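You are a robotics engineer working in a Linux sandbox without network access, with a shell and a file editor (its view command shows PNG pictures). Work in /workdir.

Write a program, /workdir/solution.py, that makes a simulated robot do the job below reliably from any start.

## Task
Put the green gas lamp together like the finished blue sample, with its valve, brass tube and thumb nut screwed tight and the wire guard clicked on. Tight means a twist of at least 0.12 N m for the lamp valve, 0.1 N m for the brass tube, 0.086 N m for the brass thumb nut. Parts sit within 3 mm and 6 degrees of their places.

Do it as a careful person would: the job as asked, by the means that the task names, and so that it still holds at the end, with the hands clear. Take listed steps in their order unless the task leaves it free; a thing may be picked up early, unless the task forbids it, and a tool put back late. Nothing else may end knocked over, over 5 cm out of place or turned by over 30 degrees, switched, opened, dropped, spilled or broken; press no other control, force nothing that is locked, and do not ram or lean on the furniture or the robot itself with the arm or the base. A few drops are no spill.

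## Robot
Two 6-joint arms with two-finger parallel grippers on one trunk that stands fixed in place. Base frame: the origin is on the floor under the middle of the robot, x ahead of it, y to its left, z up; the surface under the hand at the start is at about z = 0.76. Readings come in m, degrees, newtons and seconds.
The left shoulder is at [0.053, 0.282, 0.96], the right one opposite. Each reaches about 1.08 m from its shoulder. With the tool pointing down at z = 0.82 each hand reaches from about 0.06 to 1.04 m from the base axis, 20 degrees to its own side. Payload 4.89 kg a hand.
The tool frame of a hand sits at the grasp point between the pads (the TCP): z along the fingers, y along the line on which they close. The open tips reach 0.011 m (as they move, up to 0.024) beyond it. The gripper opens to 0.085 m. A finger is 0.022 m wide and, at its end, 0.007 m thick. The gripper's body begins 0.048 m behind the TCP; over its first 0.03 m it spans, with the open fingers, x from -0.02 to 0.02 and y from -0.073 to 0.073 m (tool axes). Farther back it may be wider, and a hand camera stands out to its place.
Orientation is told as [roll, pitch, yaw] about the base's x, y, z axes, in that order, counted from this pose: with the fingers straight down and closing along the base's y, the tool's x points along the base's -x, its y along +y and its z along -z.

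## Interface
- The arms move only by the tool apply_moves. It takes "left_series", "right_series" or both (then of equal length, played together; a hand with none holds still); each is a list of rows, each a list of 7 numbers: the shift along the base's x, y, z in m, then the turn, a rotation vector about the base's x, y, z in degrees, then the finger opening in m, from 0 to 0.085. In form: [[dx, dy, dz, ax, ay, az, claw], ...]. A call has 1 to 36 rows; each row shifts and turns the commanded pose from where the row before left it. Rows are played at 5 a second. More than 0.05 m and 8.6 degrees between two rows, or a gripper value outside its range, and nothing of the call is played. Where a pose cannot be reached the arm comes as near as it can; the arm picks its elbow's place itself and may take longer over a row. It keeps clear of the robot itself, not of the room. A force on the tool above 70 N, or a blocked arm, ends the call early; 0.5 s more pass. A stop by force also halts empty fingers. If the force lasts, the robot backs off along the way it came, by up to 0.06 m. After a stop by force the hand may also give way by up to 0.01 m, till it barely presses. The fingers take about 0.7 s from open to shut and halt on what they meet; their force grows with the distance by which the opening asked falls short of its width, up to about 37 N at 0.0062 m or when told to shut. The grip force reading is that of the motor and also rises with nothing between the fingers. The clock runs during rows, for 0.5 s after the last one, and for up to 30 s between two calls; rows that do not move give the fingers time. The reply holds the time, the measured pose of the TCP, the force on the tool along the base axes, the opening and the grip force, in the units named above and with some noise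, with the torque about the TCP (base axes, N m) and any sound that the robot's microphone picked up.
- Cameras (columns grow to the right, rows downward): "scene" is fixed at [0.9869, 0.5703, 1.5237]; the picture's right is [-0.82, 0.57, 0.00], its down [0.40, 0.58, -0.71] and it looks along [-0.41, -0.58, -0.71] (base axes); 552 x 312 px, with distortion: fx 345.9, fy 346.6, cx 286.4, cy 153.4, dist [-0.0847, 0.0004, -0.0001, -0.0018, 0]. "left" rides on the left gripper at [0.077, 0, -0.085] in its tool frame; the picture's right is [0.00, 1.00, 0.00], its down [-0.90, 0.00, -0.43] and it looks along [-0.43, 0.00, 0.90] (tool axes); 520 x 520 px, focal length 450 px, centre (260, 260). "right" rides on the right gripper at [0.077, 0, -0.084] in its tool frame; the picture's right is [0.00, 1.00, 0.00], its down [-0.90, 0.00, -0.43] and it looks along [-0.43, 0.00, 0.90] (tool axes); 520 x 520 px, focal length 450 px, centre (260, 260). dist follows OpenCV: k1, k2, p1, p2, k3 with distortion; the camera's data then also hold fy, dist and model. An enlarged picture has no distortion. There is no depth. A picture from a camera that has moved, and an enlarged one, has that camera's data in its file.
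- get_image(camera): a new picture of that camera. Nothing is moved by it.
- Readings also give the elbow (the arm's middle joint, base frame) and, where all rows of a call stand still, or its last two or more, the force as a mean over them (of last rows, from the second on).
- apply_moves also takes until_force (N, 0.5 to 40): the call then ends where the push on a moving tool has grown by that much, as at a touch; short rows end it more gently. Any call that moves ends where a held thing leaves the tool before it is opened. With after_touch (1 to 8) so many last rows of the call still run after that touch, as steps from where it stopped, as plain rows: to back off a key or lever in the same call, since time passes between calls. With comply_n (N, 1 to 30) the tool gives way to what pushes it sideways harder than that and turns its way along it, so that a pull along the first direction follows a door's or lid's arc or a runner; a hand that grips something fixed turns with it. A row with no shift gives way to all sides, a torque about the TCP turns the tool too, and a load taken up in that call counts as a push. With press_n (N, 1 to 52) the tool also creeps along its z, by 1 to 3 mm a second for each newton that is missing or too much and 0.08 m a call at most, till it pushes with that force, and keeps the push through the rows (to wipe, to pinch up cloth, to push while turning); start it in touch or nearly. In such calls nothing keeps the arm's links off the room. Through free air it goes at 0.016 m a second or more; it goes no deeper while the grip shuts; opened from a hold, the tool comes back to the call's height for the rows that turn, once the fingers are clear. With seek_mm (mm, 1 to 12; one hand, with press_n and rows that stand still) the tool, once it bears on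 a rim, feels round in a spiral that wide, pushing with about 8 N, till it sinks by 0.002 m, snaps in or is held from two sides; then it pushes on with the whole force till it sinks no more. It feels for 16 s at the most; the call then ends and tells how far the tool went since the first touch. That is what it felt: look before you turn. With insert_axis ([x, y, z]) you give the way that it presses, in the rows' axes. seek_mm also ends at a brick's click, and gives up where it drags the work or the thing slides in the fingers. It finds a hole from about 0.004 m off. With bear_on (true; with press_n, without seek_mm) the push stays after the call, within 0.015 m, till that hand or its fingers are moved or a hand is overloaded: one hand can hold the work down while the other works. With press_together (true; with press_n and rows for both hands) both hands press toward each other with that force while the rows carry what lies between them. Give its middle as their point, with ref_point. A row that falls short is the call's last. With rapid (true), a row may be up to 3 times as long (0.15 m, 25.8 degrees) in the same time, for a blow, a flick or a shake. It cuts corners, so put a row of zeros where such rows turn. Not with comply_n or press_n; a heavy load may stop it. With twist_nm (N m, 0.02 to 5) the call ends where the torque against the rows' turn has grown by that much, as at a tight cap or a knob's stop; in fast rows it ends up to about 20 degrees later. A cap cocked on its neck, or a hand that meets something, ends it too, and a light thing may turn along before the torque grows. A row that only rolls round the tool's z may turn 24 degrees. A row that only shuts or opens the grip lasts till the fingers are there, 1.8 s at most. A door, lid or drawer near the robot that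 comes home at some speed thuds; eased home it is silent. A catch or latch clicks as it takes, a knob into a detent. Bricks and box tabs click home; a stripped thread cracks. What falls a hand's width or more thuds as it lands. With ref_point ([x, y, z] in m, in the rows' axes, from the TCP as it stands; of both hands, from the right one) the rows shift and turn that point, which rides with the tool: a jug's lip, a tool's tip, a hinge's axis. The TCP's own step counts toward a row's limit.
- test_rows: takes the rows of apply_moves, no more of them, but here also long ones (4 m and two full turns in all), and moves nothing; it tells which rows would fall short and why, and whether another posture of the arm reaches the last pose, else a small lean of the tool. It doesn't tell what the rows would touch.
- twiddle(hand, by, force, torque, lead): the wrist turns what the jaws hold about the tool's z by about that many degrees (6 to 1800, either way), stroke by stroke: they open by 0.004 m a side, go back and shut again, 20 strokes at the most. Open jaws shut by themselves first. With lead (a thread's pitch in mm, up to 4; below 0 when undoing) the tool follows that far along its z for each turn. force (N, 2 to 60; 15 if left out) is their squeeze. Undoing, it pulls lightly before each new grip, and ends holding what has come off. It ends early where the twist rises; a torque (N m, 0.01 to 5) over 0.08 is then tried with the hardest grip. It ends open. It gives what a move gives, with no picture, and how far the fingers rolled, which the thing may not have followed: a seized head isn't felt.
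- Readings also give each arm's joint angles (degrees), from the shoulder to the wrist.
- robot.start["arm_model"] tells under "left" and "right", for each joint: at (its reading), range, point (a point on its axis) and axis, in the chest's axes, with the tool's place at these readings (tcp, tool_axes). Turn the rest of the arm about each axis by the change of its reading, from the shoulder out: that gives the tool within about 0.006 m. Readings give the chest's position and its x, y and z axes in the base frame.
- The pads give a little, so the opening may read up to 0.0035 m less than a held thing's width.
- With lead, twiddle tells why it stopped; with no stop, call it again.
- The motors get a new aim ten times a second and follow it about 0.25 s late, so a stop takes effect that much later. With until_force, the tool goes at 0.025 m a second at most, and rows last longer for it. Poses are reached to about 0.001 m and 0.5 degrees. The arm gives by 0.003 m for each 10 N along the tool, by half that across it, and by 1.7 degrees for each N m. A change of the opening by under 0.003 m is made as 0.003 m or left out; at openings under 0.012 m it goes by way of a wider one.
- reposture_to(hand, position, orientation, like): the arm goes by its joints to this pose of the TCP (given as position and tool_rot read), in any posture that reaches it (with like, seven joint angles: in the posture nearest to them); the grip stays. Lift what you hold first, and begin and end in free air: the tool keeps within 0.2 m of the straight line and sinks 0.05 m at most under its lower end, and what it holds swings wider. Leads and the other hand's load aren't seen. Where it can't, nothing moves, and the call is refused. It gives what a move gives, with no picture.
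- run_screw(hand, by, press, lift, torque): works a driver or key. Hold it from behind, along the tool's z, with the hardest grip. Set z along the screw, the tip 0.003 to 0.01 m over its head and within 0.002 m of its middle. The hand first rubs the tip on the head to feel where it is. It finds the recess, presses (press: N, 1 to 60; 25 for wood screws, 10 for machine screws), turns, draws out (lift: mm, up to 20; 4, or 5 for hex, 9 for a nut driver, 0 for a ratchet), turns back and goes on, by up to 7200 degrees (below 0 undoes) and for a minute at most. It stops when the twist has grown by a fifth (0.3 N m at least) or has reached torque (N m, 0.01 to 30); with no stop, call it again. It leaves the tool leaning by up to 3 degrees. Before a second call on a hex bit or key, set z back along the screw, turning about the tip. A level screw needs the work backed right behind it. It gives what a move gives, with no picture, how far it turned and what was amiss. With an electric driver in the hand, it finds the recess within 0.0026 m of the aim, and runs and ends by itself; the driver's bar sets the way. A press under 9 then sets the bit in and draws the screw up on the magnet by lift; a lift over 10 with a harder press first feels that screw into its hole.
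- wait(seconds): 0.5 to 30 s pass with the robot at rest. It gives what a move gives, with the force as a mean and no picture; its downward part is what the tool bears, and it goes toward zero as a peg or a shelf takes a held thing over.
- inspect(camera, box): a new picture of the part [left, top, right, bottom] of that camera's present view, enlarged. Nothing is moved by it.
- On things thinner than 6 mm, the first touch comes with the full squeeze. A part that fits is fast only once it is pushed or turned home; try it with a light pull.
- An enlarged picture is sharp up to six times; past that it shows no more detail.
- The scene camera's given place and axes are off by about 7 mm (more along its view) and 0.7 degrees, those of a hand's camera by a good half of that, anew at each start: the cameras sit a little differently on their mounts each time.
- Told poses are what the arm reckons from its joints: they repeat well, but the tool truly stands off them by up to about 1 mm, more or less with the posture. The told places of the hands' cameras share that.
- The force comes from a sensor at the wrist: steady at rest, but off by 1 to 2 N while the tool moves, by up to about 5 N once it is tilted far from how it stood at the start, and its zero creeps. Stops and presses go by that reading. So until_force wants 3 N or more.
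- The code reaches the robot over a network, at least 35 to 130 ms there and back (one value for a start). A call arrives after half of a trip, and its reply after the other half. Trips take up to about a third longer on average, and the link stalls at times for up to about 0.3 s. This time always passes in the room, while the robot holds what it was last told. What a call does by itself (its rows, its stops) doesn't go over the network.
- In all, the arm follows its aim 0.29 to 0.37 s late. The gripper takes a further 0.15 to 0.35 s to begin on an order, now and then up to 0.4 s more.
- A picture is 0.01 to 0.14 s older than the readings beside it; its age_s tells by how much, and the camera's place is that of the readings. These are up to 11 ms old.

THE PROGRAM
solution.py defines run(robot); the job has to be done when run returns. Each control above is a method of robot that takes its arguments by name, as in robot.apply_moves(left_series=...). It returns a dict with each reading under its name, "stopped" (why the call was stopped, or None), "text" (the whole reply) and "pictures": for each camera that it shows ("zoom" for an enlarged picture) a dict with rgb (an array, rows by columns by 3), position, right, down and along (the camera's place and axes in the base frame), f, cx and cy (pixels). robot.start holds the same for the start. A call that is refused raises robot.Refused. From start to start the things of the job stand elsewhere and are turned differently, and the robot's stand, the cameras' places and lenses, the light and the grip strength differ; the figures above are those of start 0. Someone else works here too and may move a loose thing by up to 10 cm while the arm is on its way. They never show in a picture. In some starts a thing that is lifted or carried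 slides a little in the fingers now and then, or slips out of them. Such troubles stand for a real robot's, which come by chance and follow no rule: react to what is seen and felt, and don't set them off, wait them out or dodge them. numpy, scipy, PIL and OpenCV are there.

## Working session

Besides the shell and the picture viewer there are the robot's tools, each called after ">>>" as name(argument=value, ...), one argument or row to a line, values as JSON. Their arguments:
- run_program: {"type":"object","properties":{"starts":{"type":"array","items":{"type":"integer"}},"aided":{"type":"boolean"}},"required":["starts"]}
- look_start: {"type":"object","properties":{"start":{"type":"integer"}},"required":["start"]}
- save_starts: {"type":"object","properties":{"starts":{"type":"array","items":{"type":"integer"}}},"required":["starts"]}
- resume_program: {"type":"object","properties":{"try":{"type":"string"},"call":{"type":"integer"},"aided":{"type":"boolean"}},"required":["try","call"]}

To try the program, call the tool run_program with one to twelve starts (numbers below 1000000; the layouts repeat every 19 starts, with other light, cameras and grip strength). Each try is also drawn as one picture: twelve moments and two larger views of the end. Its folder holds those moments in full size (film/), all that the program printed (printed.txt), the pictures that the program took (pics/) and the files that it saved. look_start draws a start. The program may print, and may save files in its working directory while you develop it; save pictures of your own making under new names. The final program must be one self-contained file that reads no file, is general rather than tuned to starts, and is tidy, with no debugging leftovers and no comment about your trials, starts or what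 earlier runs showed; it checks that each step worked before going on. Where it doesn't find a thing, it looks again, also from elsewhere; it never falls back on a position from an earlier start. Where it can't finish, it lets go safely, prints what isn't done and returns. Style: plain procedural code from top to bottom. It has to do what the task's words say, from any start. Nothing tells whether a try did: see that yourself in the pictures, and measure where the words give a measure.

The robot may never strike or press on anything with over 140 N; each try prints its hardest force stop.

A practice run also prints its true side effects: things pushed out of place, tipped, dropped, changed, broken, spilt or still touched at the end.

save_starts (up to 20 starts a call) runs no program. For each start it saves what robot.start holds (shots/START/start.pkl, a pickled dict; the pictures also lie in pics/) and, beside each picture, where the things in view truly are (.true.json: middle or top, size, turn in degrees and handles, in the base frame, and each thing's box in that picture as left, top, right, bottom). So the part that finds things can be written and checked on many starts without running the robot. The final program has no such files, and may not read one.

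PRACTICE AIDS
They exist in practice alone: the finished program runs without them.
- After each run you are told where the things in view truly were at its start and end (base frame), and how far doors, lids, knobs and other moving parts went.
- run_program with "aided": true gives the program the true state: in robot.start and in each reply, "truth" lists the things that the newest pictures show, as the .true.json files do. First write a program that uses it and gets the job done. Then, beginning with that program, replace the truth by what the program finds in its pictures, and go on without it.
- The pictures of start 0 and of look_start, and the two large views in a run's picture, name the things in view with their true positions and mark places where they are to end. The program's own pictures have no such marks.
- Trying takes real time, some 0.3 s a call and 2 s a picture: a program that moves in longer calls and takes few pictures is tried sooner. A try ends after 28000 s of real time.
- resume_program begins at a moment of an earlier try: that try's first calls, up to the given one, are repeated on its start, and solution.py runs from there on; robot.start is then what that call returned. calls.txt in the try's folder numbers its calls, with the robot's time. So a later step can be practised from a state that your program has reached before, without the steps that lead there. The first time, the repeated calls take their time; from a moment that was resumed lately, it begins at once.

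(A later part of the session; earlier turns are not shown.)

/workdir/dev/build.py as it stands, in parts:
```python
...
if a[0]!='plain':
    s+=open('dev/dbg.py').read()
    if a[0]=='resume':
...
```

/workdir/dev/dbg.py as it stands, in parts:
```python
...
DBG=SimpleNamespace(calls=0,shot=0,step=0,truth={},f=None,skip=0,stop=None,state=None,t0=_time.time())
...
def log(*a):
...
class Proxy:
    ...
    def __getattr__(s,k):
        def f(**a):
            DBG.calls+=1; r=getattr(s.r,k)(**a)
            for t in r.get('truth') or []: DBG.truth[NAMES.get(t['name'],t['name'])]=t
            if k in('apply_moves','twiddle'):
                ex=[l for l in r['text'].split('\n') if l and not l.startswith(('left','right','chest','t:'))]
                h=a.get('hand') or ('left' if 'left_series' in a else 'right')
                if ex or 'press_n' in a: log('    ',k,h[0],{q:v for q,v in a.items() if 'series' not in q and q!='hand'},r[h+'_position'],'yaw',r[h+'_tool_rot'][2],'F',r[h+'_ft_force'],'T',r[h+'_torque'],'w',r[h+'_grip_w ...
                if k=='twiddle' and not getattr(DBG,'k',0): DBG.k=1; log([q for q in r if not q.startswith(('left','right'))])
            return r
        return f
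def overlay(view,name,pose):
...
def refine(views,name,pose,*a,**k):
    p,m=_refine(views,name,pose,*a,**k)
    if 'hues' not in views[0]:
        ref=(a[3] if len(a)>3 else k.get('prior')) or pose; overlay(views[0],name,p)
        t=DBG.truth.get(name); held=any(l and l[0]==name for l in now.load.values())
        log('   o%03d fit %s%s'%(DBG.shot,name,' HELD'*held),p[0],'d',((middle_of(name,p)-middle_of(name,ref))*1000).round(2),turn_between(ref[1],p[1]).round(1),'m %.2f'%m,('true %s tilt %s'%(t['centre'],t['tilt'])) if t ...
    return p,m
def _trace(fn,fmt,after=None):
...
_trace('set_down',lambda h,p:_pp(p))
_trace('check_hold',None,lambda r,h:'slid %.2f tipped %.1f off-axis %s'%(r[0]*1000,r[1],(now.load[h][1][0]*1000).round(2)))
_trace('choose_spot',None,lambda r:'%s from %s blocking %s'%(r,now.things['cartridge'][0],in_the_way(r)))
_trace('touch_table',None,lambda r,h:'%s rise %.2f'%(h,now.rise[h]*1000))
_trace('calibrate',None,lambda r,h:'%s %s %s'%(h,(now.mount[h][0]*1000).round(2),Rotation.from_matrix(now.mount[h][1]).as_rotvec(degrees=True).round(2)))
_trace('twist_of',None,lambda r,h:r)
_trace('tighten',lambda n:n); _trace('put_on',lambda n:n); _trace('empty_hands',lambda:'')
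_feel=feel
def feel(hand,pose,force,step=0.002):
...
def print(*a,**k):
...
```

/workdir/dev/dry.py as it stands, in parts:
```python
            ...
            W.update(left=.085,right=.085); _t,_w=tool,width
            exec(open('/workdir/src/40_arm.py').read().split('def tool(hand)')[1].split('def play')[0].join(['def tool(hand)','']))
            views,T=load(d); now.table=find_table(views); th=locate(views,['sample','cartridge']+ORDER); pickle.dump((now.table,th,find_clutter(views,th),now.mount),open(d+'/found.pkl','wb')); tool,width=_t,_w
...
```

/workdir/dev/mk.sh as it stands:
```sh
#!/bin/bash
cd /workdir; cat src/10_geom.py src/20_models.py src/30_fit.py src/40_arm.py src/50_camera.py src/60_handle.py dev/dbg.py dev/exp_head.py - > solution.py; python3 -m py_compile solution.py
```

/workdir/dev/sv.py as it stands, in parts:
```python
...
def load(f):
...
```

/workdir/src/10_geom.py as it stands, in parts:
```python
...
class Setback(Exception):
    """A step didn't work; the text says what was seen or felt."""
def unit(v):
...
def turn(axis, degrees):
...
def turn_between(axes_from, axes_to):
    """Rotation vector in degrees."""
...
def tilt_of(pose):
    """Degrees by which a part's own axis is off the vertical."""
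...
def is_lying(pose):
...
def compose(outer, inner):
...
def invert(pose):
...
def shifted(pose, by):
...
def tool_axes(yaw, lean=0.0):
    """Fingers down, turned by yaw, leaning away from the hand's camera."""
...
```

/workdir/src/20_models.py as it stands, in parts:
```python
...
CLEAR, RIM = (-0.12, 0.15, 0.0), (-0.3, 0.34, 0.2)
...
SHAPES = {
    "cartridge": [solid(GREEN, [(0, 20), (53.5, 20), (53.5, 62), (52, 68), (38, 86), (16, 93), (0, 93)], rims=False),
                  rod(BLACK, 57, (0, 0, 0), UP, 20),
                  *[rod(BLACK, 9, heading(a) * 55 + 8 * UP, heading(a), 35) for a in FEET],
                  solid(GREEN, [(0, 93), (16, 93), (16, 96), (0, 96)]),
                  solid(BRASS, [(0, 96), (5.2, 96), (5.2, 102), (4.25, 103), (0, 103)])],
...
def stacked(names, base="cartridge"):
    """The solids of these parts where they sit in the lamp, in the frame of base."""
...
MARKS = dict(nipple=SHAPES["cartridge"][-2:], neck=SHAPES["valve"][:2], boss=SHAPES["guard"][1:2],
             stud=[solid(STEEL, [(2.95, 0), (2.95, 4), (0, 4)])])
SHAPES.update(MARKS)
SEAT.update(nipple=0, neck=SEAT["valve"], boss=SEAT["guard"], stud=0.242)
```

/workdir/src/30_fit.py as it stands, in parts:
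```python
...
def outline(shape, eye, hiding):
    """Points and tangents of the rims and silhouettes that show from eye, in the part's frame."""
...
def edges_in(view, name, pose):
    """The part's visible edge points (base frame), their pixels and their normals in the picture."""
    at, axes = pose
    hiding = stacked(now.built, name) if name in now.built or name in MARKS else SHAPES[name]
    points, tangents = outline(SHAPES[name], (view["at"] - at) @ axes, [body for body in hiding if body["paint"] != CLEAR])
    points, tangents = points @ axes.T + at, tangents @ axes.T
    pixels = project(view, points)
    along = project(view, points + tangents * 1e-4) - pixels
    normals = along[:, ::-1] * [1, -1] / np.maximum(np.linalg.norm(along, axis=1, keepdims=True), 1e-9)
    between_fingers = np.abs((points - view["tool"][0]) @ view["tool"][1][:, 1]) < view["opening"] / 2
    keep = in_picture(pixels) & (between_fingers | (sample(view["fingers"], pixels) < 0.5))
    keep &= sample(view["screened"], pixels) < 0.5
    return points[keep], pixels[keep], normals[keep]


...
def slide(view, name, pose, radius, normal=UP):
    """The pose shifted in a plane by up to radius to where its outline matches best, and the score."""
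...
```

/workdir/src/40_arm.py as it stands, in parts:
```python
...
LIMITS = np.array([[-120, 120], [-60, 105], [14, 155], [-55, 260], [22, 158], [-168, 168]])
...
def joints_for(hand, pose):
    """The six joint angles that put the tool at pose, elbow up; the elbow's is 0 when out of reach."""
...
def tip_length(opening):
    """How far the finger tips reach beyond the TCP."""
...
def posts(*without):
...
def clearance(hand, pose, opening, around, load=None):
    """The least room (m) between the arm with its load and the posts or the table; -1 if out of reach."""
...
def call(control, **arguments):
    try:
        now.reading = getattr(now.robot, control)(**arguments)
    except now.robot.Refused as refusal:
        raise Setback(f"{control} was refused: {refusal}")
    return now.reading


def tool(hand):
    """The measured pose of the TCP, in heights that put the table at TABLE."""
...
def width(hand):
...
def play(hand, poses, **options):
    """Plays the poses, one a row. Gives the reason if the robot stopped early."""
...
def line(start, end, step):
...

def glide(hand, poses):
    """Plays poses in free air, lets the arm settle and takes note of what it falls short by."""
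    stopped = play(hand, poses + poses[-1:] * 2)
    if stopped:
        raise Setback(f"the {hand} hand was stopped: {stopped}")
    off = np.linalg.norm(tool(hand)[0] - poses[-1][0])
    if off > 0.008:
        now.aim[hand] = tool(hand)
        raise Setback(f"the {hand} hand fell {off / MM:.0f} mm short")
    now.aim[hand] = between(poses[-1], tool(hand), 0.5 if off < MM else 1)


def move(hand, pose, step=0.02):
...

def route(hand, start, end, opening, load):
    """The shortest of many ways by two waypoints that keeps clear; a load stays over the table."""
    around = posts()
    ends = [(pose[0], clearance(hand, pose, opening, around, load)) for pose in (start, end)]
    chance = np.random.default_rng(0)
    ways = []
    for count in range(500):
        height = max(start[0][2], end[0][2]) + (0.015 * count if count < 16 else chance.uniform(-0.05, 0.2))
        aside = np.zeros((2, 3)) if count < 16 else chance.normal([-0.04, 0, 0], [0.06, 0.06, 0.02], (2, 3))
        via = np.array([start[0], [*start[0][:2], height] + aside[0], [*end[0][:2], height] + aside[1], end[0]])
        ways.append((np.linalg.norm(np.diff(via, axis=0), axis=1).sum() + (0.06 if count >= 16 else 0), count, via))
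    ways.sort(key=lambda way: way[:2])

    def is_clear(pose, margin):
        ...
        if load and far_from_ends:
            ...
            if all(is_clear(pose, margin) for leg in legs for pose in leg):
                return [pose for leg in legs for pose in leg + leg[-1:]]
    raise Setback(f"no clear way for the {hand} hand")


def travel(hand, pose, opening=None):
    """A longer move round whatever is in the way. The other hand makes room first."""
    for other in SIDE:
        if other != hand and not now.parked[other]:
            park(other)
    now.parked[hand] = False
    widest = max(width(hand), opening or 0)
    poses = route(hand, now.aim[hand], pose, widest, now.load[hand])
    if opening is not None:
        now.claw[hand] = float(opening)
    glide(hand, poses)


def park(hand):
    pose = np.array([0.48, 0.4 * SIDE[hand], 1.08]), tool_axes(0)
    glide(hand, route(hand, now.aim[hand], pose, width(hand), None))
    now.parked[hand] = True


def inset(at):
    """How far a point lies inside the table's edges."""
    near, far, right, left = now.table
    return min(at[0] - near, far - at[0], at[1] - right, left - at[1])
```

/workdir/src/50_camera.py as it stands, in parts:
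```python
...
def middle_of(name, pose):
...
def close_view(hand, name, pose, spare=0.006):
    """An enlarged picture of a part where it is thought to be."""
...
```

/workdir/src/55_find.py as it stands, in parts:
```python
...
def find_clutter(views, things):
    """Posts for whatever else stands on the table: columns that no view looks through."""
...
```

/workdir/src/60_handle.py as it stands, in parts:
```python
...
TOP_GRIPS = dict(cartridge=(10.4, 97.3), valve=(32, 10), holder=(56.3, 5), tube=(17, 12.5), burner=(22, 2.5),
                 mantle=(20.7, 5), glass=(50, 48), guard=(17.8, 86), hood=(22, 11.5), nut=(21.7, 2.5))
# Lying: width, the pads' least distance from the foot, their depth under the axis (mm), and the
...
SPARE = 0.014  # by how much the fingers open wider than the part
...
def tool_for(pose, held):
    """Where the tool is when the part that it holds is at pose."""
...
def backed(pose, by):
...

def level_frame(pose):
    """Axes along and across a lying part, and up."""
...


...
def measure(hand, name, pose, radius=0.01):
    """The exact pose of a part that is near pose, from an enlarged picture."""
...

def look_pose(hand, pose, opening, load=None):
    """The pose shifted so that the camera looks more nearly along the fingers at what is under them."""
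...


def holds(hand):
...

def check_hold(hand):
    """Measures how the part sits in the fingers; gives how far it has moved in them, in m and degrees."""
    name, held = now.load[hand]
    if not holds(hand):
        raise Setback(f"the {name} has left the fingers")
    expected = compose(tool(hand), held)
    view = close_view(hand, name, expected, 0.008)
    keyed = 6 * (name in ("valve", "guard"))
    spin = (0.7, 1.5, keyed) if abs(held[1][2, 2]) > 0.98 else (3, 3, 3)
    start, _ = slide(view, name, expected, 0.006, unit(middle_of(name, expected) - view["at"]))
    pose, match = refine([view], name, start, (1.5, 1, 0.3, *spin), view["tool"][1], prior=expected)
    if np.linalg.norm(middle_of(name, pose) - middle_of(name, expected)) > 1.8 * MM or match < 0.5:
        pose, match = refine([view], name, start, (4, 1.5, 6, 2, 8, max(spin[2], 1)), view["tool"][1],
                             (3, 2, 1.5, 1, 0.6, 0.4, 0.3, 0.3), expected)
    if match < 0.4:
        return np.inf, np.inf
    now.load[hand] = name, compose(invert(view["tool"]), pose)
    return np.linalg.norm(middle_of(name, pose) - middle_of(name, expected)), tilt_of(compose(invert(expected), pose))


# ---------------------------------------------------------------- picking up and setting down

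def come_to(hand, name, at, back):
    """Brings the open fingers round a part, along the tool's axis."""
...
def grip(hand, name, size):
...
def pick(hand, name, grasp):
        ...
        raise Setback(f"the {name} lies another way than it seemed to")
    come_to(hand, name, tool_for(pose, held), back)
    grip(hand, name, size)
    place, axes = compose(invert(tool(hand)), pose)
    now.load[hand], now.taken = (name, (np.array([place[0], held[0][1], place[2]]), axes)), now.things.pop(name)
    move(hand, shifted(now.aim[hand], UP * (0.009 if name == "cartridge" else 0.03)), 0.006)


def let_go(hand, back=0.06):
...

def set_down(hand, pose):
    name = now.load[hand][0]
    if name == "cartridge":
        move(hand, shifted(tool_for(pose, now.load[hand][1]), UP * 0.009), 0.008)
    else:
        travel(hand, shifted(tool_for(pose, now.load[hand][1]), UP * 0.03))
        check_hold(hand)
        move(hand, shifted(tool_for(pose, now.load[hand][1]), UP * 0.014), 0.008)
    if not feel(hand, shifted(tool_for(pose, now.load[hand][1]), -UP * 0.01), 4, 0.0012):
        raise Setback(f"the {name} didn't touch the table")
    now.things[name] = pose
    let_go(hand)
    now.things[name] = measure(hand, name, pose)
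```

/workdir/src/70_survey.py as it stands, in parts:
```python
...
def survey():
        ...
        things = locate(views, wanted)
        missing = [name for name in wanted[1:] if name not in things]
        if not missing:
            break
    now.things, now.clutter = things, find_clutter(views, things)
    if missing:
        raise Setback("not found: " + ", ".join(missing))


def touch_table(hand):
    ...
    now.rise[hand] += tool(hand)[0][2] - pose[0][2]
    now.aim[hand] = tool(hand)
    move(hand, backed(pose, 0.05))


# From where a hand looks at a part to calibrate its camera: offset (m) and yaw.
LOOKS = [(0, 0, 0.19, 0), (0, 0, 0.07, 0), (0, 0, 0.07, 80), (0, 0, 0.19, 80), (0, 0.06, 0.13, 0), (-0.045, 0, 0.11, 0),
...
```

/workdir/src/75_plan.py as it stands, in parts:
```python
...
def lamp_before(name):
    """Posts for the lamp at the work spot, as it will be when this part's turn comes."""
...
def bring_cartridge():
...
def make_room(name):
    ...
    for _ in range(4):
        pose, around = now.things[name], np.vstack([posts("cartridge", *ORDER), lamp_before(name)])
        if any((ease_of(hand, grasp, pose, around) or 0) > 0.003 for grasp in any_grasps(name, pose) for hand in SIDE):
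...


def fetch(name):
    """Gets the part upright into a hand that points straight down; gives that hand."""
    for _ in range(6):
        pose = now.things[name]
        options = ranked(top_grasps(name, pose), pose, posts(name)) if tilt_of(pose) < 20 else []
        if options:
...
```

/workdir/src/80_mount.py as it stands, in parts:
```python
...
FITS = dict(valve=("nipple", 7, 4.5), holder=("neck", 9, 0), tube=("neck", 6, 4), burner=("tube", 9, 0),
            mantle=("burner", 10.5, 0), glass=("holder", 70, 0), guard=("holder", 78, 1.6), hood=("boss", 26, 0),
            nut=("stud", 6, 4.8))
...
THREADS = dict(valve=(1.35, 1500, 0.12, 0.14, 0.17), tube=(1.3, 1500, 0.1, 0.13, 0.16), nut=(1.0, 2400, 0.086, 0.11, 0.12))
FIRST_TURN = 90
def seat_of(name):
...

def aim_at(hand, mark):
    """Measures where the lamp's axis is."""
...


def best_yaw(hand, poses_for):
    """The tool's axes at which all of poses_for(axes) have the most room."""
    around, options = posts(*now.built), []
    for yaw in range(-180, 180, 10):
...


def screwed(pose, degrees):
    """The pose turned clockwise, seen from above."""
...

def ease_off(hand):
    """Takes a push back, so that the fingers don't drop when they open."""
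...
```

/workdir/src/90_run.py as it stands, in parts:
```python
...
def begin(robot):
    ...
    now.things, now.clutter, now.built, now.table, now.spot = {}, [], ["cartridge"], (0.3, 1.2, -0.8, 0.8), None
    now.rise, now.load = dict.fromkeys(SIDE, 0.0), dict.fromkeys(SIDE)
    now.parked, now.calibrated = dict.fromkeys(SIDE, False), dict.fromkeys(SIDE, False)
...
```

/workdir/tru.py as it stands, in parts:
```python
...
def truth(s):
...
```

```bash
cd /workdir
python3 - <<'E'
def sub(p,a,b,n=1):
    s=open(p).read(); assert s.count(a)>=1,(p,a); 
    if n==1: assert s.count(a)==1,(p,a,s.count(a))
    open(p,'w').write(s.replace(a,b))
def cut(p,a,b,new):
    s=open(p).read(); i=s.index(a); j=s.index(b,i) if b else len(s); open(p,'w').write(s[:i]+new+s[j:])

# glass hides the others
sub('src/30_fit.py','''    points, tangents = outline(SHAPES[name], (view["at"] - at) @ axes, [body for body in hiding if body["paint"] != CLEAR])''',
'''    hiding = [body for body in hiding if body["paint"] != CLEAR or name != "glass"]
    points, tangents = outline(SHAPES[name], (view["at"] - at) @ axes, hiding)''')

p='src/40_arm.py'
sub(p,'''        raise Setback(f"{control} was refused: {refusal}")
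    return now.reading''','''        raise Setback(f"{control} was refused: {refusal}")
    now.sounds += [text for text in now.reading["text"].splitlines() if text.startswith("heard")]
    return now.reading''')
sub(p,'''            now.aim[hand] = tool(hand)
            return stopped''','''            now.aim[hand] = tool(hand)
            if "left the tool" in stopped:
                name, now.load[hand] = (now.load[hand] or ["part"])[0], None
                raise Setback(f"the {name} has slipped out of the fingers")
            return stopped''')
sub(p,'''def glide(hand, poses):''','''def glide(hand, poses, **options):''')
sub(p,'''    stopped = play(hand, poses + poses[-1:] * 2)''','''    stopped = play(hand, poses + poses[-1:] * 2, **options)''')
sub(p,'''def route(hand, start, end, opening, load):
    """The shortest of many ways by two waypoints that keeps clear; a load stays over the table."""''','''HIGH = TABLE + 0.14  # with the TCP this high, the fingers pass over any loose part


def route(hand, start, end, opening, load):
    """The best of many ways that keep clear, as three legs: up, across and down. An empty hand
    crosses high if it can; a load stays low and over the table."""''')
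sub(p,'''        ways.append((np.linalg.norm(np.diff(via, axis=0), axis=1).sum() + (0.06 if count >= 16 else 0), count, via))''',
'''        lengths = np.linalg.norm(np.diff(via, axis=0), axis=1)
        low = not load and via[1:3, 2].min() < HIGH
        ways.append((lengths.sum() + 2 * lengths[1] * low + 0.06 * (count >= 16), count, via))''')
sub(p,'''                return [pose for leg in legs for pose in leg + leg[-1:]]''','''                return [leg + leg[-1:] for leg in legs]''')
cut(p,'def travel(hand','def inset','''def travel(hand, pose, opening=None):
    """A longer move round whatever is in the way. The other hand makes room first. Down among the
    parts it goes by feel, since one of them may have been moved."""
    for other in SIDE:
        if other != hand and not now.parked[other]:
            park(other)
    now.parked[hand] = False
    up, across, down = route(hand, now.aim[hand], pose, max(width(hand), opening or 0), now.load[hand])
    if opening is not None:
        now.claw[hand] = float(opening)
    hanging = np.linalg.norm(now.load[hand][1][0]) if now.load[hand] else 0
    if pose[0][2] - hanging > HIGH or across[-1][0][2] - pose[0][2] < 0.01:
        glide(hand, up + across + down)
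    else:
        count = sum(at[2] - hanging > HIGH for at, _ in down)
        glide(hand, up + across + down[:count])
        glide(hand, down[count:], until_force=10)


def park(hand):
    pose = np.array([0.48, 0.4 * SIDE[hand], 1.08]), tool_axes(0)
    glide(hand, sum(route(hand, now.aim[hand], pose, width(hand), None), []))
    now.parked[hand] = True


''')

p='src/60_handle.py'
sub(p,'glass=(50, 48)','glass=(50, 44)')
cut(p,'def check_hold(hand):','# ---------------------------------------------------------------- picking','''def check_hold(hand):
    """Measures how the part sits in the fingers, where it may have slid down; tells whether it shows there."""
    name, held = now.load[hand]
    if not holds(hand):
        raise Setback(f"the {name} has left the fingers")
    expected = compose(tool(hand), held)
    view = close_view(hand, name, shifted(expected, -UP * 0.004), 0.01)
    ray, frame = unit(middle_of(name, expected) - view["at"]), view["tool"][1]
    keyed = 6 * (name in ("valve", "guard"))
    spin = (0.7, 1.5, keyed) if abs(held[1][2, 2]) > 0.98 else (3, 3, 3)
    pose, match = refine([view], name, slide(view, name, expected, 0.003, ray)[0], (1.5, 1, 0.3, *spin), frame, prior=expected)
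    lower = [shifted(expected, -UP * drop * MM) for drop in (1.5, 3, 5, 7, 9, 12, 15, 18, 21, 24, 28)]
    starts = sorted(((*slide(view, name, prior, 0.005, ray), prior) for prior in lower), key=lambda entry: -entry[1])
    fits = [refine([view], name, start, (1.5, 1, 3, 2, 6, max(spin[2], 1)), frame, (2, 1.5, 1, 1, 0.6, 0.4, 0.3, 0.3), prior)
            for start, _, prior in starts[:3]]
    pose, match = max(fits + [(pose, match + 0.05)], key=lambda fit: fit[1])
    if match > 0.45:
        now.load[hand] = name, compose(invert(view["tool"]), pose)
    return match > 0.45


''')
sub(p,'''    come_to(hand, name, tool_for(pose, held), back)
''','''    come_to(hand, name, tool_for(pose, held), back)
    if not shows_at(hand, name, pose):
        raise Setback(f"the {name} isn't between the fingers")
''')
sub(p,'''def look_pose(hand, pose, opening, load=None):''','''def shows_at(hand, name, pose):
    """Whether a picture shows the part at pose, to 3 mm."""
    mark = ROUND.get(name, name) if not is_lying(pose) else name
    found, match = refine([close_view(hand, mark, pose)], mark, pose, (1, 1, 2, 2, 2, 0), reaches=(2, 1.5, 1, 0.6, 0.4, 0.3))
    return match > 0.35 and np.linalg.norm(middle_of(mark, found) - middle_of(mark, pose)) < 0.003


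def look_pose(hand, pose, opening, load=None):''')
sub(p,'''def level_frame(pose):''','''ROUND = dict(cartridge="nipple", valve="neck", guard="boss")  # pieces that look the same however the part is turned


def level_frame(pose):''')
cut(p,'def set_down(hand, pose):',None,'''def set_down(hand, pose):
    name = now.load[hand][0]

    def tool_at(height):
        return shifted(tool_for(pose, now.load[hand][1]), UP * height)

    if name == "cartridge":
        move(hand, tool_at(0.009), 0.008)
    else:
        travel(hand, tool_at(0.035))
        if check_hold(hand):
            glide(hand, line(now.aim[hand], tool_at(0.012), 0.006), until_force=10)
    if not feel(hand, tool_at(-0.012), 4, 0.0012):
        raise Setback(f"the {name} didn't touch the table")
    if name != "cartridge" and tool(hand)[0][2] > tool_at(0.008)[0][2] and check_hold(hand) and tool(hand)[0][2] > tool_at(0.008)[0][2]:
        now.clutter.append((*pose[0][:2], 0.05, TABLE + 0.01))
        raise Setback(f"the {name} met something on its way to the table")
    now.things[name] = pose
    let_go(hand)
    now.things[name] = measure(hand, name, pose)
''')

p='src/70_survey.py'
sub(p,'''        missing = [name for name in wanted[1:] if name not in things]
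        if not missing:
            break
    now.things, now.clutter = things, find_clutter(views, things)
    if missing:
        raise Setback("not found: " + ", ".join(missing))
''','''        if all(name in things for name in wanted[1:]):
            break
    now.things, now.clutter = things, find_clutter(views, things)
    pose_of("cartridge")


def pose_of(name):
    if name not in now.things:
        raise Setback(f"the {name} isn't found")
    return now.things[name]
''')
p='src/75_plan.py'
sub(p,'''        pose, around = now.things[name], np.vstack([posts("cartridge", *ORDER), lamp_before(name)])''','''        pose, around = pose_of(name), np.vstack([posts("cartridge", *ORDER), lamp_before(name)])''')
sub(p,'''        pose = now.things[name]
        options =''','''        pose = pose_of(name)
        options =''')

p='src/80_mount.py'
cut(p,'def aim_at(hand, mark):','def best_yaw','''def aim_at(hand, mark, pose):
    """Measures where the lamp's axis is, by a round piece of it that is near pose."""
    by = (measure(hand, mark, pose, 0.008)[0] - pose[0]) * [1, 1, 0]
    now.things.update({name: shifted(now.things[name], by) for name in now.built})


''')
cut(p,'def ease_off(hand):',None,'''def press(hand, force, poses=None):
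    stopped = play(hand, poses or [now.aim[hand]] * 8, press_n=force)
    now.aim[hand] = np.append(now.aim[hand][0][:2], tool(hand)[0][2]), now.aim[hand][1]
    if stopped:
        raise Setback(f"the {hand} hand was stopped: {stopped}")


def leave_on_lamp(hand, name):
    """Lets go of a part and makes sure by a picture that it sits on the lamp."""
    let_go(hand, 0.05)
    if not shows_at(hand, name, now.things[name]):
        raise Setback(f"the {name} doesn't show in its place on the lamp")


def put_on(name):
    """Sets the part on the lamp; a screw part is given its first turn."""
    hand = fetch(name)
    mark, clear, touch = FITS[name][0], FITS[name][1] * MM, FITS[name][2] * MM
    now.offered, now.sounds = name, []

    def tool_at(axes, height, aside=0.0):
        return seat_of(name)[0] + UP * height - axes @ (now.load[hand][1][0] + EX * aside), axes

    def poses_for(axes):
        turned = turn(UP, -FIRST_TURN * (name in THREADS)) @ axes
        return [tool_at(axes, clear + 0.015, 0.055), tool_at(axes, clear + 0.015), tool_at(axes, 0), tool_at(turned, 0)]

    def height_over_seat():
        return tool(hand)[0][2] - tool_at(axes, 0)[0][2]

    axes = best_yaw(hand, poses_for)
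    look = poses_for(axes)[0]
    while -1 < clearance(hand, look, width(hand), posts(), now.load[hand]) < 0.002 and look[0][2] < 1.15:
        look = shifted(look, UP * 0.004)
    travel(hand, look)
    aim_at(hand, mark, seat_of(mark))
    if not check_hold(hand) or tilt_of(now.load[hand][1]) < 177:
        raise Setback(f"the {name} sits askew in the fingers")
    beside, over = poses_for(axes)[:2]
    glide(hand, line(now.aim[hand], beside, 0.02) + line(beside, over, 0.02) + [over] + line(over, tool_at(axes, clear + 0.005), 0.01))
    touched = feel(hand, tool_at(axes, touch - 0.008), 4, 0.0015)
    most = touch + (1.3 if name in THREADS else 3) * MM
    if height_over_seat() > most:
        check_hold(hand)
    if not (touched and holds(hand)) or height_over_seat() > most:
        raise Setback(f"the {name} stopped {height_over_seat() / MM:.1f} mm over its seat")
    if name in THREADS:
        height = height_over_seat()
        press(hand, 5, [tool_at(turn(UP, -angle) @ axes, height) for angle in np.linspace(0, FIRST_TURN, 13)[1:]])
        press(hand, 1, [now.aim[hand]] * 4)
    now.things[name] = seat_of(name)[0] + UP * touch, tool(hand)[1] @ now.load[hand][1][1]
    now.things[name] = upright(now.things[name])
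    leave_on_lamp(hand, name)
    now.built.append(name)


def go_over_lamp(name, tips):
    """Brings a hand to look at a part on the lamp. Gives the hand, and the tool's place over the
    part's foot and its axes when the finger tips are that far over the foot."""
    size = TOP_GRIPS[name][0] * MM
    hand, over = min(SIDE, key=lambda hand: now.parked[hand]), UP * (tips + tip_length(size))

    def poses_for(axes):
        at = now.things[name][0] + over, axes
        return [shifted(backed(at, 0.05), -axes[:, 0] * 0.055), backed(at, 0.05), at, screwed(at, 50)]

    axes = best_yaw(hand, poses_for, name)
    travel(hand, poses_for(axes)[0], size + SPARE)
    return hand, over, axes


def is_on_lamp(name):
    """Looks whether a part that was brought to the lamp has stayed in its place there."""
    elsewhere = now.things.get(name)
    now.things[name] = shifted(seat_of(name), UP * FITS[name][2] * MM)
    try:
        hand, _, _ = go_over_lamp(name, TOP_GRIPS[name][1] * MM)
        found = measure(hand, ROUND.get(name, name), now.things[name], 0.008)
        if shows_at(hand, name, found):
            return True
    except Setback:
        pass
    del now.things[name]
    if elsewhere is not None:
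        now.things[name] = elsewhere
    return False


def take_on_lamp(name, tips):
    """Grips a part on the lamp, with the tool on the lamp's axis; gives the hand."""
    hand, over, axes = go_over_lamp(name, tips)
    aim_at(hand, ROUND.get(name, name), now.things[name])
    come_to(hand, name, (now.things[name][0] + over, axes), 0.05)
    grip(hand, name, TOP_GRIPS[name][0] * MM)
    return hand


def tighten(name):
    """Runs a screw part down, then turns it on by hand while the wrist measures the twist."""
    lead, most, asked, first, last = THREADS[name]
    hand = take_on_lamp(name, 0.0275 if name == "valve" else TOP_GRIPS[name][1] * MM)
    over, rolled = tool(hand)[0][2] - now.things[name][0][2], 0
    while rolled < most:
        reading = call("twiddle", hand=hand, by=min(1800, max(most - rolled, 90)), force=15, torque=first, lead=lead)
        now.aim[hand], now.claw[hand] = tool(hand), width(hand)
        rolled += max(abs(reading.get("fingers rolled", 0)), 100)
        now.things[name] = shifted(now.things[name], UP * (max(tool(hand)[0][2] - over, seat_of(name)[0][2]) - now.things[name][0][2]))
        if reading["stopped"]:
            break
    pose = now.things[name][0] + UP * over, tool(hand)[1]
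    if any(abs(joints_for(hand, screwed(pose, angle))[5]) > LIMITS[5, 1] for angle in range(10, 71, 10)):
        move(hand, screwed(pose, -90))
    rest, twist = call("wait", seconds=1)[hand + "_torque"][2], 0
    grip(hand, name, TOP_GRIPS[name][0] * MM)
    for _ in range(16):
        press(hand, 5, [screwed(now.aim[hand], 3)] * 3)
        twist = max(twist, now.reading[hand + "_torque"][2] - rest)
        if twist > last - 0.005:
            break
    press(hand, 1, [now.aim[hand]] * 4)
    now.things[name] = seat_of(name)[0], now.things[name][1]
    leave_on_lamp(hand, name)
    if twist < asked + 0.015:
        raise Setback(f"the {name} only came to a twist of {twist:.2f} N m")


def has_clicked():
    return any("snap" in sound or "click" in sound for sound in now.sounds)


def click_on():
    """Presses the guard down harder and harder till it clicks; if no click is heard, a light pull tells."""
    hand = take_on_lamp("guard", TOP_GRIPS["guard"][1] * MM)
    for force in (12, 22, 32, 42, 52):
        if not has_clicked():
            press(hand, force)
    press(hand, 1)
    fast = has_clicked() or feel(hand, shifted(now.aim[hand], UP * 0.006), 3, 0.0004)
    press(hand, 1, [now.aim[hand]] * 4)
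    if not fast:
        raise Setback("the guard didn't click")
    now.things["guard"] = seat_of("guard")[0], now.things["guard"][1]
    leave_on_lamp(hand, "guard")


def mount(name):
    if gap(now.things["cartridge"][0], now.spot) > 0.015 and len(now.built) == 1:
        bring_cartridge()
    if name not in now.built and name == now.offered and is_on_lamp(name):
        now.built.append(name)
    if name not in now.built:
        put_on(name)
    if name in THREADS:
        tighten(name)
    if name == "guard":
        click_on()
''')
sub(p,'''def best_yaw(hand, poses_for):
    """The tool's axes at which all of poses_for(axes) have the most room."""
    around, options = posts(*now.built), []''','''def best_yaw(hand, poses_for, *without):
    """The tool's axes at which all of poses_for(axes) have the most room beside the lamp."""
    around, options = posts(*now.built, *without), []''')
sub(p,'''    now.things[name] = seat_of(name)[0] + UP * touch, tool(hand)[1] @ now.load[hand][1][1]
    now.things[name] = upright(now.things[name])
''','''    x, y, _ = tool(hand)[1] @ now.load[hand][1][1][:, 0]
    now.things[name] = seat_of(name)[0] + UP * touch, turn(UP, np.degrees(np.arctan2(y, x)))
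''')
p='src/90_run.py'
sub(p,'''    now.rise, now.load =''','''    now.offered, now.sounds = None, []
    now.rise, now.load =''')
p='dev/dbg.py'
cut(p,"_trace('check_hold'","_trace('choose_spot'",'''_ch=check_hold
def check_hold(h):
    a=now.load[h][1]; DBG.quiet=[]; 
    try: r=_ch(h)
    finally: q,DBG.quiet=DBG.quiet,None
    b=now.load[h][1]; v,n,p,m=next((e for e in q if np.allclose(compose(tool(h),b)[0],e[2][0])),max(q,key=lambda e:e[3])); overlay(v,n,p); t=DBG.truth.get(n)
    log('  o%03d check_hold'%DBG.shot,n,r,'m',np.round([e[3] for e in q],2),'moved',((b[0]-a[0])*1000).round(1),'rot',turn_between(a[1],b[1]).round(1),'held',(b[0]*1000).round(1),'fit',p[0],('true %s tilt %s'%(t['centre'],t['tilt'])) if t else ''); return r
''')
sub(p,"    if 'hues' not in views[0]:\n","    if getattr(DBG,'quiet',None) is not None: DBG.quiet.append((views[0],name,p,m))\n    elif 'hues' not in views[0]:\n")
sub(p,"_trace('twist_of',None,lambda r,h:r)\n","")
sub(p,"_trace('tighten',lambda n:n);","_yaws=lambda *a:' '.join('%s %s'%(n,DBG.truth[n]['yaw']) for n in now.built if n in DBG.truth)\n_trace('is_on_lamp',None,lambda r,n:r); _trace('tighten',lambda n:n+' '+_yaws(),_yaws);")
sub(p,"                if k=='twiddle' and not getattr(DBG,'k',0): DBG.k=1; log([q for q in r if not q.startswith(('left','right'))])\n","")
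sub(p,"            return r\n        return f","            if k=='wait': log('     wait',r['left_torque'][2],r['right_torque'][2])\n            return r\n        return f")
E
cat > dev/lg.py <<'E'
"""lg.py RUNDIR [from-call [to-call]] : compact log"""
import sys,re
d=sys.argv[1]; a=int(sys.argv[2]) if len(sys.argv)>2 else 0; b=int(sys.argv[3]) if len(sys.argv)>3 else 1e9
tw=[]
for l in open(d+'/log.txt'):
    m=re.match(r'\[ *(\d+) +([\d.]+)\] +(.*)',l.rstrip())
    if not m or not a<=int(m[1])<=b: continue
    t=re.sub(r'; the commanded.*','',m[3]); t=re.sub(r'\s+',' ',t).replace('[ ','[').replace(' ]',']').replace('apply_moves','mv').replace("'",'')
    if 'press_n: 5}' in t and 'heard' not in t: tw.append(re.search(r'T \[.*, (.*?)\]',t)[1]); continue
    if tw: print('      twists',' '.join(tw)); tw=[]
    if 'TOUCH' in t: t=re.sub(r' T \[.*?\]| stopped in.*','',t)
    print(m[1],t[:330 if 'twiddle' in t else 210])
E
python3 dev/build.py dbg; python3 -m pyflakes solution.py 2>/dev/null | head; grep -n "heard" runs/021*/printed.txt runs/025*/log.txt | head -3 | cut -c1-50,170-260
```

```text
1711 lines
runs/025_start21/log.txt:267:[368 1067.5]      appsnap
runs/025_start23/log.txt:242:[319  885.6]      app: snap
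runs/025_start24/log.txt:260:[355  986.5]      app snap
```

```bash
cd /workdir; cat > dev/ed.py <<'E'
def sub(p,a,b,n=1):
    p='/workdir/'+p; s=open(p).read(); assert s.count(a)>=1,(p,a)
    if n==1: assert s.count(a)==1,(p,a,s.count(a))
    open(p,'w').write(s.replace(a,b))
def cut(p,a,b,new):
    p='/workdir/'+p; s=open(p).read(); i=s.index(a); j=s.index(b,i) if b else len(s); open(p,'w').write(s[:i]+new+s[j:])
E
PYTHONPATH=dev python3 - <<'E'
from ed import *
sub('src/30_fit.py','''    hiding = stacked(now.built, name) if name in now.built or name in MARKS else SHAPES[name]
    hiding = [body for body in hiding if body["paint"] != CLEAR or name != "glass"]
''','''    part = OWNER.get(name, name)
    on_lamp = part in now.built or at[2] > TABLE + 0.08 and gap(at, now.things["cartridge"][0]) < 0.01
    hiding = [body for body in stacked([part] + now.built * int(on_lamp), name) if body["paint"] != CLEAR or name != "glass"]
''')
sub('src/20_models.py','''SHAPES.update(MARKS)
''','''OWNER = dict(nipple="cartridge", neck="valve", boss="guard", stud="guard")
SHAPES.update(MARKS)
''')
sub('src/30_fit.py','stacked([part] + now.built * int(on_lamp), name)','stacked({part, *now.built} if on_lamp else [part], name)')
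E
python3 dev/build.py dbg; python3 - <<'E'
# static check for undefined names
import ast,builtins,symtable
src=open('/workdir/solution.py').read(); t=symtable.symtable(src,'s','exec'); g={s.get_name() for s in t.get_symbols() if s.is_assigned() or s.is_imported() or s.is_namespace()}
def walk(t):
    for s in t.get_symbols():
        if s.is_global() and s.is_referenced() and s.get_name() not in g and not hasattr(builtins,s.get_name()): print('undefined',s.get_name(),'in',t.get_name())
    for c in t.get_children(): walk(c)
walk(t)
E
cat >> dev/build.py <<'E'
import symtable,builtins
_t=symtable.symtable(s,'s','exec'); _g={x.get_name() for x in _t.get_symbols() if x.is_assigned() or x.is_imported() or x.is_namespace()}; _used=set()
def walk(t):
    for x in t.get_symbols():
        if x.is_global() and x.is_referenced():
            _used.add(x.get_name())
            if x.get_name() not in _g and not hasattr(builtins,x.get_name()): print('UNDEFINED',x.get_name(),'in',t.get_name())
    for c in t.get_children(): walk(c)
walk(_t)
if a[0]=='plain': print('unused',_g-_used-{'run'})
E
```

```text
1713 lines
```

>>> run_program(
  starts=[21,24,26,29,30,32,34,35],
  aided=true,
)

```text
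start 21: the program ran to its end; ended at 1271 s after 421 calls; force stops 0; side effects: none; picture: runs/027_start21/film.png
truly, at the start (base frame, m): green gas cartridge middle [0.87, -0.021, 0.811], turned -98.0 degrees; glass holder middle [0.708, 0.082, 0.767], turned 38.0 degrees; clay burner middle [0.773, -0.367, 0.77], turned -55.0 degrees; gas mantle middle [0.944, -0.142, 0.776], turned 34.0 degrees; lamp glass middle [0.688, 0.224, 0.799], turned 80.0 degrees; green lamp hood middle [0.867, 0.151, 0.771], turned -69.0 degrees; lamp valve middle [0.739, -0.07, 0.774], turned -27.0 degrees; brass tube middle [0.73, -0.296, 0.768], turned -161.0 degrees; wire guard middle [0.848, 0.302, 0.786], turned 63.0 degrees; brass thumb nut middle [0.675, -0.108, 0.766], turned 170.0 degrees
truly, at the end (base frame, m): green gas cartridge middle [0.774, -0.003, 0.811], turned -108.0 degrees; glass holder middle [0.759, 0.001, 0.898], turned 49.0 degrees; clay burner middle [0.759, 0.001, 0.93], turned -80.0 degrees; gas mantle middle [0.759, 0.001, 0.946], turned 47.0 degrees; lamp glass middle [0.759, 0.001, 0.932], turned 148.0 degrees; green lamp hood middle [0.759, 0.0, 0.991], turned 15.0 degrees; lamp valve middle [0.76, 0.008, 0.878], turned 178.0 degrees; brass tube middle [0.759, 0.001, 0.911], turned -35.0 degrees; wire guard middle [0.759, 0.001, 0.95], turned -111.0 degrees; brass thumb nut middle [0.759, 0.001, 1.008], turned 126.0 degrees
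truly, parts that move: dial turns from 0 (shut) to 355 (open) degrees: 0 at the start, 0 to 0 on the way, 0 at the end
Setback: the valve has slipped out of the fingers.
The lamp is put together.

start 24: the program ran to its end; ended at 739 s after 222 calls; force stops 0; side effects: none; picture: runs/027_start24/film.png
truly, at the start (base frame, m): green gas cartridge middle [0.755, -0.02, 0.811], turned -90.0 degrees; glass holder middle [0.647, 0.115, 0.767], turned -92.0 degrees; clay burner middle [0.628, -0.325, 0.77], turned 167.0 degrees; gas mantle middle [0.627, -0.092, 0.776], turned 33.0 degrees; lamp glass middle [0.719, 0.254, 0.799], turned 81.0 degrees; green lamp hood middle [0.75, 0.149, 0.771], turned 1.0 degrees; lamp valve middle [0.631, 0.023, 0.774], turned 64.0 degrees; brass tube middle [0.757, -0.164, 0.768], turned 51.0 degrees; wire guard middle [0.873, 0.192, 0.786], turned 67.0 degrees; brass thumb nut middle [0.718, -0.24, 0.766], turned -71.0 degrees; finished blue gas lamp middle [0.86, -0.29, 0.887], turned -90.0 degrees
truly, at the end (base frame, m): green gas cartridge middle [0.755, -0.021, 0.811], turned -96.0 degrees; glass holder middle [0.741, -0.019, 0.898], turned -97.0 degrees; clay burner middle [0.628, -0.325, 0.77], turned 167.0 degrees; gas mantle middle [0.627, -0.092, 0.776], turned 33.0 degrees; lamp glass middle [0.719, 0.254, 0.799], turned 81.0 degrees; green lamp hood middle [0.75, 0.149, 0.771], turned 1.0 degrees; brass tube middle [0.757, -0.164, 0.768], turned 51.0 degrees; wire guard middle [0.873, 0.192, 0.786], turned 67.0 degrees; brass thumb nut middle [0.718, -0.24, 0.766], turned -71.0 degrees
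truly, parts that move: dial turns from 0 (shut) to 355 (open) degrees: 0 at the start, 0 to 0 on the way, 0 at the end
Setback: the valve has slipped out of the fingers.
Setback: the valve doesn't show where it was.
Setback: the valve doesn't show where it was.
Setback: the valve doesn't show where it was.
Setback: the tube doesn't show where it was.
Setback: no clear way for the right hand.
Setback: no clear way for the right hand.
Setback: no clear way for the right hand.
Setback: no clear way for the right hand.
Setback: no clear way for the right hand.
Giving up: too many setbacks.
Not done: tube, burner, mantle, glass, guard, hood, nut.

start 26: the program ran to its end; ended at 1190 s after 378 calls; force stops 0; side effects: none; picture: runs/027_start26/film.png
truly, at the start (base frame, m): green gas cartridge middle [0.835, -0.058, 0.811], turned -108.0 degrees; glass holder middle [0.676, 0.138, 0.767], turned -83.0 degrees; clay burner middle [0.752, -0.278, 0.77], turned 150.0 degrees; gas mantle middle [0.627, -0.355, 0.776], turned -125.0 degrees; lamp glass middle [0.665, 0.274, 0.799], turned 54.0 degrees; green lamp hood middle [0.831, 0.124, 0.771], turned 89.0 degrees; lamp valve middle [0.654, 0.03, 0.774], turned 64.0 degrees; brass tube middle [0.668, -0.079, 0.768], turned -5.0 degrees; wire guard middle [0.778, 0.273, 0.786], turned -118.0 degrees; brass thumb nut middle [0.647, -0.13, 0.766], turned -69.0 degrees; finished blue gas lamp middle [0.86, -0.29, 0.887], turned -90.0 degrees
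truly, at the end (base frame, m): green gas cartridge middle [0.763, 0.004, 0.811], turned -112.0 degrees; glass holder middle [0.749, 0.01, 0.898], turned -88.0 degrees; gas mantle middle [0.75, 0.009, 0.946], turned -159.0 degrees; lamp glass middle [0.75, 0.01, 0.932], turned 109.0 degrees; green lamp hood middle [0.75, 0.009, 0.991], turned 178.0 degrees; lamp valve middle [0.753, 0.015, 0.878], turned 147.0 degrees; wire guard middle [0.749, 0.01, 0.95], turned -115.0 degrees; brass thumb nut middle [0.749, 0.01, 1.008], turned -102.0 degrees
truly, parts that move: dial turns from 0 (shut) to 355 (open) degrees: 0 at the start, 0 to 0 on the way, 0 at the end
Setback: the valve doesn't show where it was.
The lamp is put together.

start 29: the program ran to its end; ended at 1212 s after 368 calls; force stops 0; side effects: none; picture: runs/027_start29/film.png
truly, at the start (base frame, m): green gas cartridge middle [0.785, -0.061, 0.811], turned 89.0 degrees; glass holder middle [0.611, 0.279, 0.767], turned 51.0 degrees; clay burner middle [0.694, -0.315, 0.77], turned -66.0 degrees; gas mantle middle [0.685, -0.197, 0.776], turned 121.0 degrees; lamp glass middle [0.827, 0.143, 0.799], turned -86.0 degrees; green lamp hood middle [0.799, 0.25, 0.771], turned 24.0 degrees; lamp valve middle [0.625, -0.065, 0.774], turned -142.0 degrees; brass tube middle [0.791, -0.177, 0.768], turned 89.0 degrees; wire guard middle [0.661, 0.109, 0.786], turned -104.0 degrees; brass thumb nut middle [0.719, -0.245, 0.766], turned 3.0 degrees; finished blue gas lamp middle [0.86, -0.29, 0.887], turned -90.0 degrees
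truly, at the end (base frame, m): green gas cartridge middle [0.745, 0.004, 0.811], turned 83.0 degrees; glass holder middle [0.759, 0.002, 0.898], turned 25.0 degrees; lamp glass middle [0.76, 0.002, 0.932], turned -7.0 degrees; green lamp hood middle [0.76, 0.001, 0.991], turned 88.0 degrees; wire guard middle [0.759, 0.002, 0.95], turned 109.0 degrees; brass thumb nut middle [0.759, 0.002, 1.008], turned -8.0 degrees
truly, parts that move: dial turns from 0 (shut) to 355 (open) degrees: 0 at the start, 0 to 0 on the way, 0 at the end
Setback: the fingers met something on their way to the table.
The lamp is put together.

start 30: the program ran to its end; ended at 1176 s after 368 calls; force stops 0; side effects: none; picture: runs/027_start30/film.png
truly, at the start (base frame, m): green gas cartridge middle [0.728, 0.03, 0.811], turned -1.0 degrees; glass holder middle [0.893, -0.027, 0.767], turned -27.0 degrees; clay burner middle [0.694, -0.226, 0.77], turned -53.0 degrees; gas mantle middle [0.741, -0.225, 0.776], turned 84.0 degrees; lamp glass middle [0.701, 0.309, 0.799], turned -167.0 degrees; green lamp hood middle [0.877, 0.137, 0.771], turned 40.0 degrees; lamp valve middle [0.776, -0.308, 0.774], turned 46.0 degrees; brass tube middle [0.694, -0.109, 0.768], turned -164.0 degrees; wire guard middle [0.833, 0.307, 0.786], turned -91.0 degrees; brass thumb nut middle [0.789, -0.215, 0.766], turned -135.0 degrees; finished blue gas lamp middle [0.91, -0.24, 0.887], turned -90.0 degrees
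truly, at the end (base frame, m): green gas cartridge middle [0.729, 0.03, 0.811], turned -8.0 degrees; glass holder middle [0.727, 0.016, 0.898], turned -32.0 degrees; lamp glass middle [0.727, 0.016, 0.932], turned -130.0 degrees; green lamp hood middle [0.726, 0.016, 0.991], turned 117.0 degrees; lamp valve middle [0.73, 0.021, 0.878], turned 155.0 degrees; wire guard middle [0.727, 0.016, 0.95], turned -123.0 degrees; brass thumb nut middle [0.727, 0.016, 1.008], turned -151.0 degrees
truly, parts that move: dial turns from 0 (shut) to 355 (open) degrees: 0 at the start, 0 to 0 on the way, 0 at the end
The lamp is put together.

start 32: the program ran to its end; ended at 1372 s after 428 calls; force stops 0; side effects: none; picture: runs/027_start32/film.png
truly, at the start (base frame, m): green gas cartridge middle [0.795, -0.004, 0.811], turned -82.0 degrees; glass holder middle [0.615, 0.111, 0.767], turned -109.0 degrees; clay burner middle [0.743, -0.151, 0.77], turned -50.0 degrees; gas mantle middle [0.679, -0.104, 0.776], turned 153.0 degrees; lamp glass middle [0.866, 0.142, 0.799], turned -79.0 degrees; green lamp hood middle [0.757, 0.168, 0.771], turned -86.0 degrees; lamp valve middle [0.674, -0.385, 0.774], turned -60.0 degrees; brass tube middle [0.652, 0.009, 0.768], turned -164.0 degrees; wire guard middle [0.658, 0.289, 0.786], turned -107.0 degrees; brass thumb nut middle [0.645, -0.158, 0.766], turned -163.0 degrees; finished blue gas lamp middle [0.86, -0.29, 0.887], turned -90.0 degrees; dial middle [0.92, 0.32, 0.808], turned to 0.0 degrees (shut 0.0, open 355.0); kitchen timer middle [0.92, 0.32, 0.777], turned -110.0 degrees
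truly, at the end (base frame, m): green gas cartridge middle [0.774, 0.001, 0.811], turned -87.0 degrees; glass holder middle [0.759, 0.0, 0.898], turned -61.0 degrees; clay burner middle [0.759, 0.001, 0.93], turned -92.0 degrees; gas mantle middle [0.759, 0.001, 0.946], turned 106.0 degrees; lamp glass middle [0.76, 0.0, 0.932], turned 13.0 degrees; green lamp hood middle [0.759, 0.0, 0.991], turned 7.0 degrees; lamp valve middle [0.756, -0.006, 0.878], turned -24.0 degrees; brass tube middle [0.759, 0.0, 0.911], turned 90.0 degrees; wire guard middle [0.759, 0.0, 0.95], turned 107.0 degrees; brass thumb nut middle [0.759, 0.0, 1.008], turned -176.0 degrees
truly, parts that move: dial turns from 0 (shut) to 355 (open) degrees: 0 at the start, 0 to 0 on the way, 0 at the end
Setback: the valve has slipped out of the fingers.
Setback: the valve doesn't show where it was.
Setback: the fingers shut to 8 mm on the valve.
The lamp is put together.

start 34: the program ran to its end; ended at 1723 s after 504 calls; force stops 0; side effects: none; picture: runs/027_start34/film.png
truly, at the start (base frame, m): green gas cartridge middle [0.82, -0.07, 0.811], turned -62.0 degrees; glass holder middle [0.912, 0.109, 0.767], turned 103.0 degrees; clay burner middle [0.725, -0.214, 0.77], turned -160.0 degrees; gas mantle middle [0.663, -0.125, 0.776], turned 59.0 degrees; lamp glass middle [0.664, 0.089, 0.799], turned -147.0 degrees; green lamp hood middle [0.867, 0.214, 0.771], turned 106.0 degrees; lamp valve middle [0.76, 0.107, 0.774], turned -103.0 degrees; brass tube middle [0.684, -0.034, 0.768], turned -106.0 degrees; wire guard middle [0.728, 0.193, 0.786], turned 177.0 degrees; brass thumb nut middle [0.702, -0.279, 0.766], turned -137.0 degrees; finished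 blue gas lamp middle [0.86, -0.29, 0.887], turned -90.0 degrees; pepper mill middle [1.02, -0.25, 0.85], turned 90.0 degrees; dial middle [0.92, 0.32, 0.808], turned to 0.0 degrees (shut 0.0, open 355.0)
truly, at the end (base frame, m): green gas cartridge middle [0.766, -0.013, 0.811], turned -64.0 degrees; glass holder middle [0.753, -0.02, 0.898], turned 148.0 degrees; clay burner middle [0.752, -0.02, 0.93], turned -123.0 degrees; gas mantle middle [0.752, -0.02, 0.946], turned 68.0 degrees; lamp glass middle [0.754, -0.02, 0.932], turned -69.0 degrees; green lamp hood middle [0.753, -0.02, 0.991], turned 176.0 degrees; lamp valve middle [0.759, -0.02, 0.878], turned 83.0 degrees; brass tube middle [0.752, -0.019, 0.911], turned -21.0 degrees; wire guard middle [0.753, -0.02, 0.95], turned 94.0 degrees; brass thumb nut middle [0.753, -0.02, 1.008], turned -171.0 degrees
truly, parts that move: dial turns from 0 (shut) to 355 (open) degrees: 0 at the start, 0 to 0 on the way, 0 at the end
Setback: the valve doesn't show in its place on the lamp.
Setback: the valve isn't found.
Setback: the burner stopped 6.4 mm over its seat.
Setback: the burner stopped 6.7 mm over its seat.
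The lamp is put together.

start 35: the program ran to its end; ended at 1355 s after 446 calls; force stops 0; side effects: none; picture: runs/027_start35/film.png
truly, at the start (base frame, m): green gas cartridge middle [0.833, 0.004, 0.811], turned -97.0 degrees; glass holder middle [0.696, -0.073, 0.767], turned 90.0 degrees; clay burner middle [0.785, -0.258, 0.77], turned 140.0 degrees; gas mantle middle [0.73, -0.158, 0.776], turned -114.0 degrees; lamp glass middle [0.694, 0.096, 0.799], turned -115.0 degrees; green lamp hood middle [0.863, 0.205, 0.771], turned -116.0 degrees; lamp valve middle [0.784, -0.127, 0.774], turned 164.0 degrees; brass tube middle [0.742, -0.323, 0.768], turned 17.0 degrees; wire guard middle [0.742, 0.222, 0.786], turned -106.0 degrees; brass thumb nut middle [0.685, -0.195, 0.766], turned 174.0 degrees
truly, at the end (base frame, m): green gas cartridge middle [0.776, -0.002, 0.811], turned -99.0 degrees; glass holder middle [0.761, 0.0, 0.898], turned 56.0 degrees; clay burner middle [0.761, 0.0, 0.93], turned 105.0 degrees; gas mantle middle [0.761, 0.0, 0.946], turned -175.0 degrees; lamp glass middle [0.761, -0.001, 0.932], turned 145.0 degrees; green lamp hood middle [0.761, -0.001, 0.991], turned -49.0 degrees; lamp valve middle [0.76, 0.007, 0.878], turned -169.0 degrees; brass tube middle [0.761, 0.0, 0.911], turned -153.0 degrees; wire guard middle [0.761, 0.0, 0.95], turned -115.0 degrees; brass thumb nut middle [0.761, 0.0, 1.008], turned 138.0 degrees
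truly, parts that move: dial turns from 0 (shut) to 355 (open) degrees: 0 at the start, 0 to 0 on the way, 0 at the end
Setback: the fingers met something on their way to the valve.
Setback: the valve doesn't show where it was.
Setback: the fingers shut to 8 mm on the valve.
The lamp is put together.
```

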